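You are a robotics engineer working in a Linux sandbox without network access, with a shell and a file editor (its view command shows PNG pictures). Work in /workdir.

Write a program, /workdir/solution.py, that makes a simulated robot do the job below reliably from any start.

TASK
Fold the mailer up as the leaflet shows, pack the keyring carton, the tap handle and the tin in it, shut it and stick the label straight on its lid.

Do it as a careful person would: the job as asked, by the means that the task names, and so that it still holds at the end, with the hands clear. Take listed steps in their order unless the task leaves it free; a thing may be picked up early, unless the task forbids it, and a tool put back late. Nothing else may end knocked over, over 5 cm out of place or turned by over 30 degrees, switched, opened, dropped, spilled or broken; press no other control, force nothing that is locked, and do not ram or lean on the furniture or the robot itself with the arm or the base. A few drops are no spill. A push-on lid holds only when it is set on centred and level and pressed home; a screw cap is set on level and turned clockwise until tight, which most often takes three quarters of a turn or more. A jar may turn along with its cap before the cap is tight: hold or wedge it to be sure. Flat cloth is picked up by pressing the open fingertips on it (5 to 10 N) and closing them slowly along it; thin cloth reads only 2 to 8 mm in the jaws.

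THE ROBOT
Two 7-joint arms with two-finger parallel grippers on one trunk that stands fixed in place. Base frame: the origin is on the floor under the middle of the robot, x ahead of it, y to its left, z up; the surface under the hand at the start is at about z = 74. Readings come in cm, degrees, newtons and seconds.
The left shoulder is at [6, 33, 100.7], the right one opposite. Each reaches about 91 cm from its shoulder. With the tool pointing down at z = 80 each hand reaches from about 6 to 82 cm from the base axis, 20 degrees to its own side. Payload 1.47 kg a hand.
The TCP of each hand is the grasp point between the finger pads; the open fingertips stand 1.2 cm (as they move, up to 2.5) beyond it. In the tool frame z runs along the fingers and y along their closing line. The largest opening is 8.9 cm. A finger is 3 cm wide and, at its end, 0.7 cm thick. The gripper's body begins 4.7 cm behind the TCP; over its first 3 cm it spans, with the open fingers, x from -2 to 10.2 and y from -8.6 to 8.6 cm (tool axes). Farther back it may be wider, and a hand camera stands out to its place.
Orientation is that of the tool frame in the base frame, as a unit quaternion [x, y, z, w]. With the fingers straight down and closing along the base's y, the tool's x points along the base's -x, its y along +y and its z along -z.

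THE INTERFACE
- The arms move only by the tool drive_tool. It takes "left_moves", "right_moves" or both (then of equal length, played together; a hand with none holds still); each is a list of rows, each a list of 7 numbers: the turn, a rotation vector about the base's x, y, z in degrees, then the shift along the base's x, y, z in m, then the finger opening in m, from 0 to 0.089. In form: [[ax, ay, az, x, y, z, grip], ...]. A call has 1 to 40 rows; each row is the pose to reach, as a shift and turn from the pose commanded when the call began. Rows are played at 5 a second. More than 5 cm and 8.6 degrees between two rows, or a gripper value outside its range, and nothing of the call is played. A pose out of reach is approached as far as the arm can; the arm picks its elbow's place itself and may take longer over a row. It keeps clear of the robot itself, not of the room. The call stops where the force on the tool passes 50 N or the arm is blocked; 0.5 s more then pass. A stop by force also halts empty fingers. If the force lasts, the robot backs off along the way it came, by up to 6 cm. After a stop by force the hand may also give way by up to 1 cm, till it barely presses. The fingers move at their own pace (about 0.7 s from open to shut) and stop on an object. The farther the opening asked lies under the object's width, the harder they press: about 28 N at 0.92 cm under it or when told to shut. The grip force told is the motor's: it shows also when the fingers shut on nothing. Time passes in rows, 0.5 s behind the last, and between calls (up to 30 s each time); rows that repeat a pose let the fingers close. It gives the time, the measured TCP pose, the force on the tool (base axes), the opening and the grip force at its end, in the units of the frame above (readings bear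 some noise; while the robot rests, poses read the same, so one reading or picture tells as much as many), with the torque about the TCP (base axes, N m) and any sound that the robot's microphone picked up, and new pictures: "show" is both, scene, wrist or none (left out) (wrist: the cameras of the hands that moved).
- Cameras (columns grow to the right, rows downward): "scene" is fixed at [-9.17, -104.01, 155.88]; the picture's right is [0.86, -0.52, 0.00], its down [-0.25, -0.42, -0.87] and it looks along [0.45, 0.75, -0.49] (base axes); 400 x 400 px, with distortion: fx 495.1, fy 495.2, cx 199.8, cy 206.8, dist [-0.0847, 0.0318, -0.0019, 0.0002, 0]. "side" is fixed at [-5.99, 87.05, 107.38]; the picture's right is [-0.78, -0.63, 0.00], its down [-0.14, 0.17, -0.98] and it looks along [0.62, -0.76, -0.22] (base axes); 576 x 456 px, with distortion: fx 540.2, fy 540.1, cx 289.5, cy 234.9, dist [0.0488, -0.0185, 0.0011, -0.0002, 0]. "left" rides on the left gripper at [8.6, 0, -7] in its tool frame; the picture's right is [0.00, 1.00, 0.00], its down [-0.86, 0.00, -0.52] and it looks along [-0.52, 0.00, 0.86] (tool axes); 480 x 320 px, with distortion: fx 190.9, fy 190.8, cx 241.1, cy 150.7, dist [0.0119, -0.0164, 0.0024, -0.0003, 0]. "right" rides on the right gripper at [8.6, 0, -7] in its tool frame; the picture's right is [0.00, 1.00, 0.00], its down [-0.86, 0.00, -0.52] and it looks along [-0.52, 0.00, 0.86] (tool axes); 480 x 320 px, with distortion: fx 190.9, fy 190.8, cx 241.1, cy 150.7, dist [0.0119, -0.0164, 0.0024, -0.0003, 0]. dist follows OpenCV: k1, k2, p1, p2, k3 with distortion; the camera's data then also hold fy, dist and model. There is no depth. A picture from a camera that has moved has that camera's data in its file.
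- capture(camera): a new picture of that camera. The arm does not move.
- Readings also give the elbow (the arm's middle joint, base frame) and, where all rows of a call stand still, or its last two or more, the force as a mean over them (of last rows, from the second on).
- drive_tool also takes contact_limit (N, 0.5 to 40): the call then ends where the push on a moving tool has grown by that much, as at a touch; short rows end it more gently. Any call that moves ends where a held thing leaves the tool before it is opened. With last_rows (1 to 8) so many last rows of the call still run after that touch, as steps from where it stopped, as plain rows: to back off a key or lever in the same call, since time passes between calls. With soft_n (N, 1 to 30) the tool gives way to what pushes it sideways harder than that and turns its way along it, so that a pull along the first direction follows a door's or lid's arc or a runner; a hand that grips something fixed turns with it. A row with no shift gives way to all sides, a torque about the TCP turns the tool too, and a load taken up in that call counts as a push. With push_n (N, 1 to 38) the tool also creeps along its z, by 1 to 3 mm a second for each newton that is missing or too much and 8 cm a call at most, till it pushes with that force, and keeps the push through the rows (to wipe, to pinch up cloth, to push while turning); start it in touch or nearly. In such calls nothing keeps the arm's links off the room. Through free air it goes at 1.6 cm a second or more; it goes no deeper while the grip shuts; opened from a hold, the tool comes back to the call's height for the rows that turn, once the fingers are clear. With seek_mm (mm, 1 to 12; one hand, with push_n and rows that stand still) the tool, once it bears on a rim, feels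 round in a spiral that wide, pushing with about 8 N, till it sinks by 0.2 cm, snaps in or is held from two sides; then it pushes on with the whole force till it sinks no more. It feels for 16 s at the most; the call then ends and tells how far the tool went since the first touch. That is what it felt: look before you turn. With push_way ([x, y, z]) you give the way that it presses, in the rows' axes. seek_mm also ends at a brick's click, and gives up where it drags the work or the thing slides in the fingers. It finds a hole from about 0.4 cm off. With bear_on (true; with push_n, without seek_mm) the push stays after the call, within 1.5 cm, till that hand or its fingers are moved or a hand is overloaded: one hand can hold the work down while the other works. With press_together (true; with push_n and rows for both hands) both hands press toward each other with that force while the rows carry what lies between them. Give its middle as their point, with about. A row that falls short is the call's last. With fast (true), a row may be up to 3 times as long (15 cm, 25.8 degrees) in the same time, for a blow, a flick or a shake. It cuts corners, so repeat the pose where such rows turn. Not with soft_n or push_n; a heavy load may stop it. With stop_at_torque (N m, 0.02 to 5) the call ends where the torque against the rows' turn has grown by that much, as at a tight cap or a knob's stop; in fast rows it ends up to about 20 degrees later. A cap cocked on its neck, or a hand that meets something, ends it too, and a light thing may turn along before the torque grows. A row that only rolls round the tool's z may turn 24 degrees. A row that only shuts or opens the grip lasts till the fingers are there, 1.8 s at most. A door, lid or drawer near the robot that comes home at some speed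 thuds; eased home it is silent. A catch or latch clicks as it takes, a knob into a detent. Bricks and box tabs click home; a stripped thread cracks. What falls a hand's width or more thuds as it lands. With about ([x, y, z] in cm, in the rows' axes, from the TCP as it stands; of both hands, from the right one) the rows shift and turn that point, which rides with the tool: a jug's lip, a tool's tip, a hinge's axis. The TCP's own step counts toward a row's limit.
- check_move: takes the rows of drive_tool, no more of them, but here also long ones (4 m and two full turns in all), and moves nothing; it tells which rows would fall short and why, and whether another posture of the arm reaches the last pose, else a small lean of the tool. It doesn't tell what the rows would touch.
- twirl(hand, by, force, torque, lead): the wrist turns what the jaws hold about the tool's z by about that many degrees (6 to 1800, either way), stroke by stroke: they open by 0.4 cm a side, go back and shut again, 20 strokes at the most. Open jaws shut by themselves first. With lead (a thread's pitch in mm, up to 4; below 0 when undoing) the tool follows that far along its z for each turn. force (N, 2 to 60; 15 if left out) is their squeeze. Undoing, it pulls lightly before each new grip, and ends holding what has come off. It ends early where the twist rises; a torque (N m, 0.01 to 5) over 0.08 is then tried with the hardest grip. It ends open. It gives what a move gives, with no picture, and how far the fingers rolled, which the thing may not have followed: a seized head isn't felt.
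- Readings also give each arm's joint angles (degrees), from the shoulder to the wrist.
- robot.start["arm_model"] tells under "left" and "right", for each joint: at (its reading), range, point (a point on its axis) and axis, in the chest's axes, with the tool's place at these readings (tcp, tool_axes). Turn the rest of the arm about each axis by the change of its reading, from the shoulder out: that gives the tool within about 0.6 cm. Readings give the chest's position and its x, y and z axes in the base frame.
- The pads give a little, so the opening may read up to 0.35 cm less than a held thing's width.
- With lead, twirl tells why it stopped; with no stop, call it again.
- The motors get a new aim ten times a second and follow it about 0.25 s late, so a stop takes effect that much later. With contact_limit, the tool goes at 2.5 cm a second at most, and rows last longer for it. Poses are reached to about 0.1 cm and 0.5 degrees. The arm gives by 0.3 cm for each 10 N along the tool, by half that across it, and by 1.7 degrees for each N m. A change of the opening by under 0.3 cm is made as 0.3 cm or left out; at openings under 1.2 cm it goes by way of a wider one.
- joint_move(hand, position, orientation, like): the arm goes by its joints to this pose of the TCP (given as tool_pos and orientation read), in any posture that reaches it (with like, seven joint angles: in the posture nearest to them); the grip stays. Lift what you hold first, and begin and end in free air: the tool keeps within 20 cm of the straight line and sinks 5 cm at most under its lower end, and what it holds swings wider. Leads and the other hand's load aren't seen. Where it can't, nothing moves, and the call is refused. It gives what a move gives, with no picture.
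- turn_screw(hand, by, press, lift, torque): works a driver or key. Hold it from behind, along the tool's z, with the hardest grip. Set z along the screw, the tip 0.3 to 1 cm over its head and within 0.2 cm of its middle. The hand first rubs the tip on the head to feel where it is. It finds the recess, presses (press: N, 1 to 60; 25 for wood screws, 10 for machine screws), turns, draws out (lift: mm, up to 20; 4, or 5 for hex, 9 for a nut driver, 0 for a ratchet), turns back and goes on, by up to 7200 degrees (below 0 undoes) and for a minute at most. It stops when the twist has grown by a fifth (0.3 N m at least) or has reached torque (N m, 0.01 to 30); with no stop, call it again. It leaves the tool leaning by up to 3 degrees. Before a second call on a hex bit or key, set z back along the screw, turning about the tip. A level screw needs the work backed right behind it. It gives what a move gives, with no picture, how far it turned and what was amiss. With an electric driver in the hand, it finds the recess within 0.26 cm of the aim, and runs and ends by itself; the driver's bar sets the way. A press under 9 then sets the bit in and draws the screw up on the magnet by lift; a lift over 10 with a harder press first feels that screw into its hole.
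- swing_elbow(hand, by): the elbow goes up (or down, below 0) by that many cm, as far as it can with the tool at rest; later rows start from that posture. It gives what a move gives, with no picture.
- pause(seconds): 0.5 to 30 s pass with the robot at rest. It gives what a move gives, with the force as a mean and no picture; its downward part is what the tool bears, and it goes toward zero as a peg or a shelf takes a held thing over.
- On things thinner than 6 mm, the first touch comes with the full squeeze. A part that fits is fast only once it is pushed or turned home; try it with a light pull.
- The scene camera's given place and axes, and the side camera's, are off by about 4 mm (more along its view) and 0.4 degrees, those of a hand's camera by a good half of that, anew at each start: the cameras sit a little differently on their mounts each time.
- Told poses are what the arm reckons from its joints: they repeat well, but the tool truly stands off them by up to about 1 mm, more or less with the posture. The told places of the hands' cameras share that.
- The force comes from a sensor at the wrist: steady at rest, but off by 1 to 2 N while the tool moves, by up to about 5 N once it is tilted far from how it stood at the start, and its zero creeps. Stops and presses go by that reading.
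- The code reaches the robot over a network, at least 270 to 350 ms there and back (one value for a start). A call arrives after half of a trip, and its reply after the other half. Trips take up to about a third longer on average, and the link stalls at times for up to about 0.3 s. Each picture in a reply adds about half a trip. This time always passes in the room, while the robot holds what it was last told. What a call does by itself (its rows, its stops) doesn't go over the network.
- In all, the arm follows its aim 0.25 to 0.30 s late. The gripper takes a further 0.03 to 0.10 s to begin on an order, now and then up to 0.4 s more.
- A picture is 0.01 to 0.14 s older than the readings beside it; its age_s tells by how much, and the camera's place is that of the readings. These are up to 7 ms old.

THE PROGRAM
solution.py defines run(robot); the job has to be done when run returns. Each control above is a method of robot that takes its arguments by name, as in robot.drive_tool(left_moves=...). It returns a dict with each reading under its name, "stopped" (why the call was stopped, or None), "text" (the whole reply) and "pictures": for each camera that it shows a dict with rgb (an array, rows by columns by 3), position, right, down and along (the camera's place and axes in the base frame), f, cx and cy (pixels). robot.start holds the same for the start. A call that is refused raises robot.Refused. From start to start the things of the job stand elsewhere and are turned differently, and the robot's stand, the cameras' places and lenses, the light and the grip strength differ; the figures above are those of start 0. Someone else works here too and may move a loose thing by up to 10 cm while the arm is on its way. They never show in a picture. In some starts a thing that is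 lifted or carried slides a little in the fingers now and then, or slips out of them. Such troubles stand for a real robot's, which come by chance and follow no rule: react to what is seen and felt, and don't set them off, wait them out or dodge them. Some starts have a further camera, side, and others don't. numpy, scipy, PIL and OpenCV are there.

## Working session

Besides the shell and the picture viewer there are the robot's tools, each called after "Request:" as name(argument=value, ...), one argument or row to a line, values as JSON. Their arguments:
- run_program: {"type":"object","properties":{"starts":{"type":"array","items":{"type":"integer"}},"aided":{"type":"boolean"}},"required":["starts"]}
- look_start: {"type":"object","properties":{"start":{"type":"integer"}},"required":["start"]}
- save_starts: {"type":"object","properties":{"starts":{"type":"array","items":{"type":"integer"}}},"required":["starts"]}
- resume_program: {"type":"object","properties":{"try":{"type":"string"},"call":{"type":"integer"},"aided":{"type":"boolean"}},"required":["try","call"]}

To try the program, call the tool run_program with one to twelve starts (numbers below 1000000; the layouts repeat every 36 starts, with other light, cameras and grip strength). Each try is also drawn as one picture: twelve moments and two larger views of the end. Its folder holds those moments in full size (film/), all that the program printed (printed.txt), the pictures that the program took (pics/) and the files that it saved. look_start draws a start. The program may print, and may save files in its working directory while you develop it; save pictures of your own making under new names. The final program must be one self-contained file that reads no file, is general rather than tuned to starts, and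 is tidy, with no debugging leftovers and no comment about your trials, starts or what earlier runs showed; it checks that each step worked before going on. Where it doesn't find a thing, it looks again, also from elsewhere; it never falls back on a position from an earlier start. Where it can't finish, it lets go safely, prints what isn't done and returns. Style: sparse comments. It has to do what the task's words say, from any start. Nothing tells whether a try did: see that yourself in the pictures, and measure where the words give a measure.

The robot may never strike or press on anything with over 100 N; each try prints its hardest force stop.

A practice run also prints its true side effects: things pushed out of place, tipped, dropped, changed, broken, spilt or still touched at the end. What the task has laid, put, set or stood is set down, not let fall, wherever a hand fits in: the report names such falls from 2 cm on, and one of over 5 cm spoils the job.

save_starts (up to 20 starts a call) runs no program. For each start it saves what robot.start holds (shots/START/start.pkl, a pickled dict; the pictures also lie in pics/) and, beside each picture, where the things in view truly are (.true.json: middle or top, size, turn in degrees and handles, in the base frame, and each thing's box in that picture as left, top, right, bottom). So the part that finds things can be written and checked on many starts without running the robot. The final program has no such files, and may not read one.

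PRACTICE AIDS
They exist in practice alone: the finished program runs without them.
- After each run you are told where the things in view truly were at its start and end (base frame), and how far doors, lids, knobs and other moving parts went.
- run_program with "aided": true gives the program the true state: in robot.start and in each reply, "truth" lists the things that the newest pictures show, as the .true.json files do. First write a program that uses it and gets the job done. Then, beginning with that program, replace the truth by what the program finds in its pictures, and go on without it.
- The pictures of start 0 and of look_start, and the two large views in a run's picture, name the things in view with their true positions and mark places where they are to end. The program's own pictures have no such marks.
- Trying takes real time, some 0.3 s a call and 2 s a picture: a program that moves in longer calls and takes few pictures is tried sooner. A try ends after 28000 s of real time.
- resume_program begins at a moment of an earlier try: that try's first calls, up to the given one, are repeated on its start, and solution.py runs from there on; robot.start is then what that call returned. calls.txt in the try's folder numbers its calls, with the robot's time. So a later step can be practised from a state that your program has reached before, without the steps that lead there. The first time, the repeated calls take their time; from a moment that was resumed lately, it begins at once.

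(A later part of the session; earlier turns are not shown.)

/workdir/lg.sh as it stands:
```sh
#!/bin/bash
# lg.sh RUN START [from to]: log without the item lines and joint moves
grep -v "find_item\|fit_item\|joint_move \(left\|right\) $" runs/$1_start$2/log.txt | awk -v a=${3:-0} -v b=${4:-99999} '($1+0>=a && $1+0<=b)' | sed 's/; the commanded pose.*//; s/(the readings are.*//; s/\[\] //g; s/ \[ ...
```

```bash
cd /workdir && wc -l src/* && cat lg.sh
```

```text
      0 src/__pycache__
    149 src/a_core.py
    136 src/b_arms.py
    145 src/c_mailer.py
    374 src/d_eyes.py
    377 src/e_moves.py
    114 src/f_layout.py
    469 src/g_job.py
   1764 totalwc: src/__pycache__: Is a directory
```

```bash
cd /workdir && cat src/e_moves.py
```

```text
from d_eyes import *
from b_arms import *


# Each stage below moves hand s of the arms A about the frame B. In a rehearsal the senses read NaN.

def bounded(value, low, high): return float(np.clip(np.nan_to_num(value), low, high))


def press(A, s, at, force, depth=0.67):
    """Presses down with that force; at(h) is the pose at the height h over the surface."""
    A.go(s, [at(6), at(1.5), at(0.6)], dwell=1)
    A.tare(s)
    A.go(s, [at(-depth)], step=0.25, dwell=1)
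    felt = A.force(s)[2]
    if felt < 2:
        raise Trouble('there was nothing to press on')
    A.go(s, [A.shifted(s, -UP * bounded((force - felt) * depth / max(felt, 12 * depth), 0.2 - depth, 1))], dwell=1)


def slide(A, paths, force):
    """Presses on a thing with the shut fingers of one hand or both, and takes it along the hands' paths."""
    for s, path in paths.items():
        away = path[:, :2] - SHOULDER[s]
        F, R = Frame(path[0], bearing(away[0] + away[-1]), path[0, 2]), tool(s, 0, 180, ramp(norm(away).max(), 35, 78, 5, 35))
        press(A, s, lambda h: F.tip([0, 0, h], R, x=-1.5), force, force / 24)
    A.together({s: [A.shifted(s, point - path[0]) for point in (*path[1:], path[-1])] for s, path in paths.items()})
    for s in paths:
        A.go(s, [A.shifted(s, 2 * UP)])


def hold_base(A, B, s):
    press(A, s, lambda h: B.tip([0, -s * 0.5, CARD + h], tool(s, 45, 90), 4, x=-1.5), 25)


def hold_side(A, B, s):
    press(A, s, lambda h: B.tip([0, s * 18.5, CARD + h], tool(s, 50, 90), 7, x=-1.5), 25)


def hold_front(A, B, s):
    def at(d, grip, out=0, down=0): return B.tip([-HALF_U - out, s * (3.3 + d * sin(45)), 5.2 + d * cos(45) - down], tool(s, 45, 90), grip)
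    A.go(s, [at(6, 5, 1), at(0, 5, 1), at(0, 2, 0.2), at(0, 0)], dwell=3)
    if not_within(A.opening(s), 0.12, 1):
        raise Trouble('the front wall is not between the fingers')
    A.go(s, [at(0, 0, 0, 0.5)], dwell=1)


def hold_wall(A, B, s):
    def at(d, grip, out=0): return B.tip([-1.6 - out, s * 8.98, 4.5 + d], tool(s, 0, 0, 20), grip)
    A.go(s, [at(6, 4, 1), at(3.5, 4), at(0, 4), at(0, 2), at(0, 0)], dwell=3)
    if not_within(A.opening(s), 0.3, 2):
        raise Trouble('the side wall is not between the fingers')
    A.go(s, [at(-0.4, 0)], dwell=1)


def pry(A, B, s, spot, way, along, R, grip, push, lift):
    """One finger raises the card's edge by friction, then the other, still low, takes it over.

    Returns the hand's tilt and pose(shift, lean, yaw) for the low finger, the shift counted from the edge as it lay.
    """
    spot, way, along = (np.array([*p, 0.0]) for p in (spot, way, along))
    span, forward = grip + 0.4, B.R.apply(way)
    x, y = np.copysign(1.5, R.apply([1, 0, 0]) @ way), np.copysign(span / 2, -R.apply([0, 1, 0]) @ along)
    tilt, behind = np.degrees(np.arcsin(lift / span)), -way * span * sin(4)

    def pose(shift, lean, yaw=-4):
        turn = Rot.from_rotvec(np.cross(along, way) * np.radians(yaw)) * Rot.from_rotvec(np.cross(along, UP) * np.radians(lean))
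        return B.tip(spot + shift, turn * R, grip, x, y)

    def first(h, gap=0, lean=-1): return pose(behind - way * gap + UP * h, lean, 4)
    A.go(s, [first(4, 0.8), first(1.5, 0.8), first(0.6, 0.8)], dwell=1)
    A.tare(s)
    A.go(s, [first(-0.13, 0.8)], step=0.25, dwell=2)
    sink = bounded((4 - A.force(s)[2]) / 25, -0.15, 0.2)
    A.go(s, [A.shifted(s, -UP * sink)], dwell=7, push_n=push + 1, push_way=forward.tolist())
    spot = spot + B.R.inv().apply(A.pose(s)[0] - first(0)[0])
    A.go(s, [first(0.28)], dwell=1)
    spot = spot + way * bounded((push + A.force(s) @ forward) / 17, -0.2, 0.35)
    A.go(s, [first(0.28), first(0.28), first(0.38, 0, tilt)], turn=4)
    A.go(s, [pose(UP * 0.38, tilt, 0), pose(UP * 0.38, tilt)])
    return tilt, pose


def lift_front(A, B, s):
    tilt, pose = pry(A, B, s, (-HALF_U - WALL, s * 2), (1, 0), (0, -s), tool(s), 3.6, 9, 0.8)
    def arc(a, back=0): return pose(np.array([WALL * (1 - cos(a)) + ramp(a, 20, 45, 0.05, -0.2) - back, 0, WALL * sin(a) - 0.4]), tilt)
    A.go(s, [arc(a) for a in range(10, 66, 5)], dwell=2)
    A.go(s, [arc(50, 0.5), arc(35, 0.5), arc(25, 1.5)])


def lift_back(A, B, s):
    """Raises the back wall by the front edge of the lid's wing."""
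    r, slant = 15.28, 18.7
    tilt, pose = pry(A, B, s, (HALF_U + r, s * 9.9), -ray(s * slant), s * ray(90 + s * slant), tool(s, 0, slant), 2.6, 5.5, 0.9)

    def arc(a, back=0):
        shift = np.array([r * (cos(a) - 1) + back, 0, r * sin(a) - 0.5 - ramp(a, 55, 80, 0, 1)])
        return pose(shift, ramp(a, 10, 45, tilt, -45), ramp(a, 10, 60, -4, -slant))
    A.go(s, [arc(a) for a in np.arange(5, 71, 2.5)], dwell=2)
    A.go(s, [arc(a, 0.5) for a in range(60, 29, -10)] + [arc(25, 2)])


def behind_wing(B, s, a, back=0):
    lap = ramp(a, 55, 80, 1.5, 2.5) * cos(45)
    r = 15.2 - lap * (a > 90)
    p = [HALF_U + r * cos(a) + 0.14 * sin(a) + back, s * (10 - lap), r * sin(a) - lap * (a <= 90)]
    return B.tip(p, rz(s * ramp(a, 20, 70, 12, 0)) * tool(s, 45), x=1.5)


def fold_back(A, B, s):
    """A crease keeps little more than half of a bend, so the wall goes nearly flat to stand upright afterwards."""
    def low(a, r=6): return B.tip([HALF_U + r * cos(a) + 0.14 * sin(a), s * 5, 0.44 + r * sin(a) - 0.14 * cos(a)], tool(s, 30), x=1.5)
    start = int(np.clip(B.angles['back'] - 12, 15, 60))
    A.go(s, [behind_wing(B, s, start, 2)] + [behind_wing(B, s, a) for a in range(start + 3, 133, 5)] + [behind_wing(B, s, 135)])
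    A.go(s, [low(133, 10), low(135, 7)] + [low(a) for a in (140, 145, 150, 155, 160, 164, 166, 168, 170, 172)], dwell=30)
    A.go(s, [low(135, 7), low(133, 10)] + [behind_wing(B, s, a) for a in range(130, 69, -10)])


def square_back(A, B, s):
    start = min(B.angles['back'] - 15, 62)
    A.go(s, [behind_wing(B, s, start, 1)] + [behind_wing(B, s, a) for a in np.linspace(start + 2, 99, 8)], dwell=6)
    A.go(s, [behind_wing(B, s, a) for a in (95, 85, 75)] + [behind_wing(B, s, 68, 1)])


def fold_front(A, B, s):
    def at(a, back=0):
        r = WALL - 1.2 * (a > 90)
        p = [-HALF_U - r * cos(a) - 0.14 * sin(a) - back, s * 3, 0.14 + r * sin(a) - 0.14 * cos(a) - 1.2 * (a <= 90)]
        return B.tip(p, tool(s, 0, 0, ramp(a, 90, 130, 0, 10)), x=-1.5)
    A.go(s, [at(15, 1.5)] + [at(a) for a in range(15, 136, 5)], dwell=8)
    A.go(s, [at(a) for a in range(125, 59, -10)] + [at(60, 1.5)])


def fold_back_ear(A, B, s):
    def at(u, v, h, swing, lean): return B.tip([HALF_U + u, s * (EAR_V + v), h], rz(s * swing) * tool(s, lean, 90))
    behind = ramp(B.angles['back ear', s], -35, 10, 4.8, 2.8) + ramp(B.angles['back'], 60, 90, 1.2, 0)
    A.go(s, [at(behind, 7, 4.6, -8, 54), at(behind, 3.5, 2.1, -8, 54)])
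    A.go(s, [at(0, 3.5, 2.1, -8, 54), at(-1.8, 3.2, 2.1, 8, 55), at(-3, 2.6, 2.1, 35, 56), at(-3.7, 1.2, 2.4, 48, 51),
             at(-3.7, -1, 2.6, 54, 49), at(-2.9, -2.8, 2.6, 59, 49), at(-1.3, -3.4, 2.3, 62, 51)], step=1.2, dwell=5)
    A.go(s, [at(-4, -3.4, 3.5, 58, 49), at(-6, -2.5, 6, 50, 47), at(-8, -1, 11, 30, 42)], step=2)


def fold_front_ear(A, B, s):
    def at(u, v, h=2.4): return B.tip([-HALF_U - u, s * (EAR_V + v), h], tool(s, 25, 0, 5))
    A.go(s, [at(5.5, 3.6, 9), at(5.5, 3.6)])
    A.go(s, [at(*p) for p in ((1, 3.6), (-1, 3.3), (-2.6, 2.4), (-3.2, 0.6), (-3.5, -1.2), (-3.6, -2.6), (-3.2, -3.4), (-2.4, -3.5))], step=1.1, dwell=3)
    A.go(s, [at(-3.8, -3.2, 3), at(-4.2, -2.8, 6), at(-4.2, -1.5, 9)], step=2)


def side_point(outer, roll, r=INNER):
    """(out, up) from the side's crease to the underside of its inner wall, r along it."""
    return OUTER * ray(outer) + TOP * ray(outer + min(0.7 * roll, 90)) + r * ray(outer + roll) + 0.14 * ray(outer + roll - 90) + [0, 0.14]


def side_bends(B, s): return B.angles['outer', s], B.angles['top', s] + B.angles['inner', s]


def lift_side(A, B, s):
    full = OUTER + TOP + INNER
    tilt, pose = pry(A, B, s, (1.5, s * (HALF_V + full)), (0, -s), (-1, 0), tool(s, 0, 90), 3.6, 7, 0.8)

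    def arc(outer, roll, lean=tilt, yaw=-4):
        out, up = side_point(outer, roll)
        return pose(np.array([0, s * (out - full), up - 0.3]), lean, yaw)
    A.go(s, [arc(*bend) for bend in ((2, 5), (3, 9), (4, 14), (6, 22), (10, 30), (16, 36))], step=0.8)
    A.go(s, [arc(18, 36, -28), arc(18, 36, -28, 0), arc(18, 36, -28, 4)])
    A.go(s, [on_side(B, s, 30, 38, grip=3.6, u=-0.5, pitch=22), on_side(B, s, 42, 40, grip=2.5, u=-1.2, pitch=18)], step=1.2)


def on_side(B, s, outer, roll, back=0, grip=0, u=-1.4, pitch=16):
    """The fingers push the side's edge, later its face; they turn their broad side to it as it comes up."""
    turn = ramp(outer, 47, 90, 90, 0)
    out, up = side_point(outer, roll) - [0, 2.5] if outer + roll < 90 else side_point(outer, roll, 4.1)
    return B.tip([u, s * (HALF_V + out + back + 1.5 * sin(turn) + 0.4 * cos(turn)), up], tool(s, 0, turn, pitch), grip)


def roll_side(A, B, s):
    """Stands the outer wall up and lays the inner wall over the box."""
    outer, roll = side_bends(B, s)
    if outer + roll > 40:
        A.go(s, [on_side(B, s, min(outer, 47), roll, 2)])
    roll = max(roll, 42)
    A.go(s, [on_side(B, s, a, roll) for a in (52, 62, 72)] + [on_side(B, s, 82, roll, u=-1.2, pitch=13)], step=1.2)
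    A.go(s, [on_side(B, s, 90, a, u=-1, pitch=8) for a in np.linspace(roll, 92, 6)], step=1, dwell=2)
    A.go(s, [side_jaw(B, s, *side_point(90, 82, 4.1), grip) for grip in (0, 1.5, 3, 4.5, 6, 7.2)], step=1.5, dwell=3)
    A.go(s, [side_jaw(B, s, -4.5, h, grip) for h, grip in ((5.5, 7.2), (5.5, 7.2), (5.2, 6))], step=0.8)


def side_jaw(B, s, v, h, grip, finger=-1, lean=0):
    """The inner (-1) or the outer finger at (v, h) from the side's crease."""
    return B.tip([-0.6, s * (HALF_V + v), h], tool(s, lean, 0, 7), grip, y=s * finger * grip / 2)


def right_side(A, B, s):
    """Stands a rolled side up again that has sprung back. Pressed too soon, its inner wall would catch on the ears."""
    def at(outer, gap, r, tilt=24): return side_jaw(B, s, *(r * ray(outer) + gap * ray(outer - 90)), 5.2, 1, min(90 - outer + tilt, 56))
    outer = float(np.clip(side_bends(B, s)[0], 35, 90))
    A.go(s, [at(outer, 1, r) for r in (11, 8, 6.5, 5.7)], step=1.5)
    A.go(s, [at(a, 0.25, 5.6) for a in np.linspace(outer, 90, 8)], step=1, dwell=1)
    A.go(s, [at(90, 0.25, 5.6, tilt) for tilt in (16, 8, 0)], turn=4)


def close_side(A, B, s):
    """Pinches the inner wall down against the outer, low, where its tab has to slide over the base."""
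    A.go(s, [side_jaw(B, s, *place) for place in ((-4.5, 4.8, 5), (-4.3, 4, 4.5), (-3.9, 2.8, 4.1), (-3.4, 1.9, 3.6), (-2.8, 1.4, 3))], step=0.8, dwell=1)
    A.go(s, [side_jaw(B, s, 0.14, 1.3, grip, 1) for grip in (2.5, 2, 1.5)])
    for _ in range(5):
        A.go(s, [(*side_jaw(B, s, 0.14, 1.3, 1, 1)[:2], 0)], dwell=6)
        if not A.opening(s) > 1.1:
            break
    if A.opening(s) < 0.6:
        raise Trouble('the side is not between the fingers')
    A.go(s, [A.shifted(s, 0, 2.5), A.shifted(s, 0, 2.5), A.shifted(s, UP * 8, 2.5)])


def seat_side(A, B, s):
    def at(h): return B.tip([-0.6, s * 8.6, h], tool(s, 0, 35))
    A.go(s, [at(9), at(9), at(7.8)])
    A.go(s, [at(6)], step=0.3, dwell=2)
    A.go(s, [A.shifted(s, 3 * UP)])


def over_item(F, item, h, spare=None):
    """The hand holds the item h over the table; with spare, its fingers are that much wider than the item."""
    return *F.tip([0, 0, h + 0.6], tool(1, 0, 0, item.pitch), item.width)[:2], item.width + (spare or -item.squeeze)


def pick_up(A, F, s, item):
    A.go(s, [over_item(F, item, 6, 2), over_item(F, item, 2, 2)])
    if not A.go(s, [over_item(F, item, 0, 2)], step=0.7, contact_limit=6):
        raise Trouble(f'a finger came down on something by the {item.name}')
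    A.go(s, [over_item(F, item, 0, 0.3), over_item(F, item, 0)], dwell=3)
    if not_within(A.opening(s) - item.width, 0.4 - item.squeeze, 0.5):
        raise Trouble(f'the {item.name} is not between the fingers')
    A.loaded = True
    A.go(s, [over_item(F, item, 2.5)], step=1.3)


def bring(A, B, s, item, F):
    """Carries the item low over the table to the box's side, and turns it as it is to lie."""
    u, v, _ = B.local(F.o)
    stops = [Frame(B.at([min(u, 16), max(v, 28), 0]), F.yaw), Frame(B.at([0, 28, 0]), F.yaw), Frame(B.at([0, 28, 0]), B.yaw + item.turn)]
    A.go(s, [over_item(G, item, 2.5) for G in stops], step=2.5, turn=7)


def over_box(B, item, u, v, h, spare=None):
    return *B.tip([item.u + u, v, h + 0.6], tool(1, 0, item.turn, item.pitch or 14), item.width)[:2], item.width + (spare or -item.squeeze)


def stow(A, B, s, item, floor, slid=(0, 0)):
    """Lifts the item over the wall and sets it down on what lies in the box."""
    def at(u, v, *rest): return over_box(B, item, u - slid[0], v - slid[1], *rest)
    A.go(s, [at(-3, 18, 2.8), at(-3, 18, 8.4), at(-0.7, 0, 8.4)], step=2.5)
    for u in (0, 0.6, -0.6):
        A.go(s, [at(u - 0.3, 0, 7.8)])
        A.go(s, [at(u, 0, 5.5), at(u, 0, floor - 0.8)], step=0.6, contact_limit=4)
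        if not A.pose(s)[0][2] > at(u, 0, floor + 1)[0][2]:
            break
        A.go(s, [at(u - 0.3, 0, 8.4)])
    else:
        raise Trouble(f'the {item.name} does not go down into the box')
    A.loaded = False
    A.go(s, [A.shifted(s, 0, item.width + 0.5)], dwell=2)
    A.go(s, [at(u - 0.8, 0, floor + 6, 0.5), at(u - 2, 0, floor + 11, 0.5)])


def put_back(A, B, s, item, F):
    u, v, _ = B.local(A.cmd[s][0])
    if abs(v) < 16:
        A.go(s, [over_box(B, item, *p) for p in ((u - item.u, v, 8.4), (-3, 18, 8.4), (-3, 18, 2.8))], step=2.5)
    A.go(s, [over_item(F, item, 2.5)], step=2.5)
    A.go(s, [over_item(F, item, -0.5)], step=0.6, contact_limit=4)
    A.loaded = False
    A.go(s, [A.shifted(s, 0, item.width + 2)], dwell=2)


def fold_wing(A, B, s):
    def at(u, v, swing, h=11.8): return B.tip([HALF_U + u, s * (8.22 + v), h], rz(s * swing) * tool(s, 48, 90))
    A.go(s, [at(3, 8, -8, 14), at(3, 4.8, -8)])
    A.go(s, [at(0, 4.8, -8), at(-2.5, 4.4, 8), at(-4.2, 3.2, 30), at(-5, 1.2, 45), at(-4.7, -1.5, 55), at(-3.5, -3.4, 62), at(-1.6, -4.3, 66)], step=1.2, dwell=8)
    A.go(s, [at(-4.5, -4, 62), at(-7, -2.5, 55, 13), at(-9, 1, 45, 16)], step=2)


def fold_flap(A, B, s):
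    """Takes the upright flap loosely between the fingers, from the side, and rolls it forward."""
    def at(a, grip, out=0):
        r = 3.6 + out * cos(75)
        p = [HALF_U - 0.4 - r * sin(a), s * (4.5 + out * sin(75)), CARD / 2 + WALL + LID + r * cos(a)]
        return B.tip(p, ry(-a) * tool(s, 75, 270), grip)
    A.go(s, [at(0, 5, 5), at(0, 5), at(0, 1.5), at(0, 0.7)], dwell=2)
    A.go(s, [at(a, 0.7) for a in range(8, 97, 8)], dwell=5)
    A.go(s, [at(85, 0.7), at(70, 0.7), at(55, 0.7), at(55, 3), at(55, 3), at(55, 3, 4)])


def lid_point(lid, r, gap=0):
    """(u, h) of a point r along the lid, on its outer side."""
    return np.array([HALF_U, CARD / 2 + WALL]) + r * ray(90 + lid) + gap * ray(lid)


def back_up(A, B, s):
    """Stands behind the box, which would slide away under the push on its flap."""
    def at(u): return B.tip([HALF_U + u, s * 3, 4.2], rz(-s * 14) * tool(s, 50, 0, -18))
    A.go(s, [backed(at(3.5), 8), at(3.5), at(1.4)], dwell=1)


def tuck_flap(A, B, s):
    """Bends the flap under the lid and leads its edge in behind the front wall."""
    def at(lid, flap, up=0):
        u, h = lid_point(lid, LID) + FLAP * ray(90 + lid + flap) + 0.14 * ray(lid + flap) - 1.7 * ray(90 + max(lid + flap, 94))
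        return B.tip([u, -s * 2.6, h + up], tool(s, 12, 0, 4), x=-1.5)

    def check(least):
        if -A.force(s) @ B.R.apply([1, 0, 0]) < least:
            raise Trouble('the finger has lost the flap')
    lid, flap = B.angles['lid'], B.angles['flap']
    bent = float(np.clip(lid + 25, 29, 48))
    A.go(s, [at(lid, flap, 4), at(lid, flap, 1)], dwell=1)
    A.tare(s)
    A.go(s, [at(lid + (bent - lid) * t ** 1.8, flap + (120 - flap) * t) for t in np.linspace(0, 1, 7)], step=1, dwell=2)
    check(1)
    A.go(s, [at(*bend) for bend in ((38, 126), (45, 130), (50, 131), (56, 131), (62, 128), (66, 124)) if bend[0] > bent], step=0.8, dwell=4)
    check(2.5)


def on_lid(B, s, lid, gap=0.5):
    u, h = lid_point(lid, 6.5, gap)
    return B.tip([u, s * 5.5, h], rz(-s * 14) * tool(s, 55, 0, -18), x=1.5)


def catch_lid(A, B, s):
    A.go(s, [A.shifted(s, B.R.apply([1, s * 0.5, 0])), A.shifted(s, B.R.apply([0.5, s * 2, 5])), on_lid(B, s, 56, 2)])
    A.go(s, [on_lid(B, s, lid) for lid in (56, 60, 64)], step=0.8)


def leave_flap(A, B, s):
    A.go(s, [A.shifted(s, B.R.apply(d)) for d in ([-1, 0, 0.5], [-2, s, 2], [-5, s * 8, 7])], step=1.5)


def press_lid(A, B, s):
    A.go(s, [on_lid(B, s, lid) for lid in (70, 76, 82, 88, 92, 95)], step=0.8, dwell=5)
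    A.go(s, [A.shifted(s, 4 * UP)])


def label_grip(F, swing, slope, v=0, h=0, grip=0, u=0):
    """The right hand lies on its side and holds the label's near right corner."""
    return F.tip([u - 0.1 - 3 * cos(swing), v - 2.6, h], rx(-slope) * rz(-swing) * tool(-1, 90, 180), grip, x=-1.5)


def peel_label(A, F, s, swing):
    def at(*place): return label_grip(F, swing, *place)
    A.go(s, [at(30, -8, 8, 2.4, -8 * sin(swing)), at(14, -6, 1.5, 2.4, -6 * sin(swing)), at(14, 0, 0.1, 2.4)], dwell=1)
    A.go(s, [at(14, 0, 0.1, 1), at(14, 0, 0.1)], dwell=3)
    A.go(s, [at(*p) for p in ((25, 0.1, 0.5), (35, 0.3, 1), (45, 0.7, 1.8), (45, 1.4, 3), (45, 2.2, 4.4), (45, 2.5, 7))], step=0.4, turn=3)
    A.go(s, [at(45, 0, 12, 0, -3)])


def lay_label(A, F, s, swing):
    def at(*place): return label_grip(F, swing, *place)
    A.go(s, [at(45, 1.5, 12), at(45, 1.5, 8)], step=3, turn=6, dwell=2)
    A.go(s, [at(*p) for p in ((45, 1.8, 5.5), (45, 1.4, 4.5), (43, 0.8, 3.2), (40, 0.4, 2.2), (36, 0.2, 1.5), (33, 0.15, 1.1))], step=0.5, dwell=1)


def pin_label(A, F, s):
    A.go(s, [F.tip([0, v, h], tool(s, 40, 270), x=1.5) for v, h in ((6, 5), (2.5, 1.5))])
    A.go(s, [F.tip([0, 2.5, h], tool(s, 40, 270), x=1.5) for h in (0.5, -0.5)], step=1, dwell=2)


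def leave_label(A, F, s, swing):
    def at(*place): return label_grip(F, swing, *place)
    A.go(s, [at(33, 0.42, 1.52, 1.4)], dwell=3)
    A.go(s, [at(33, 0.45 - d, 1.5 + 0.1 * d, 1.4, -0.3 * d) for d in (0.7, 1.5, 3, 6)], step=0.7)


def smooth_label(A, F, s):
    """Presses the label down, from the end that is stuck on to the other."""
    for v in (3.4, 1.7, 0, -1.7, -3.4):
        A.go(s, [F.tip([0, v, h], tool(s), 0) for h in (2.5, 1.2, 0.5, 0.15, -0.2, -0.5, -0.5, -0.5, 2.5)])
```

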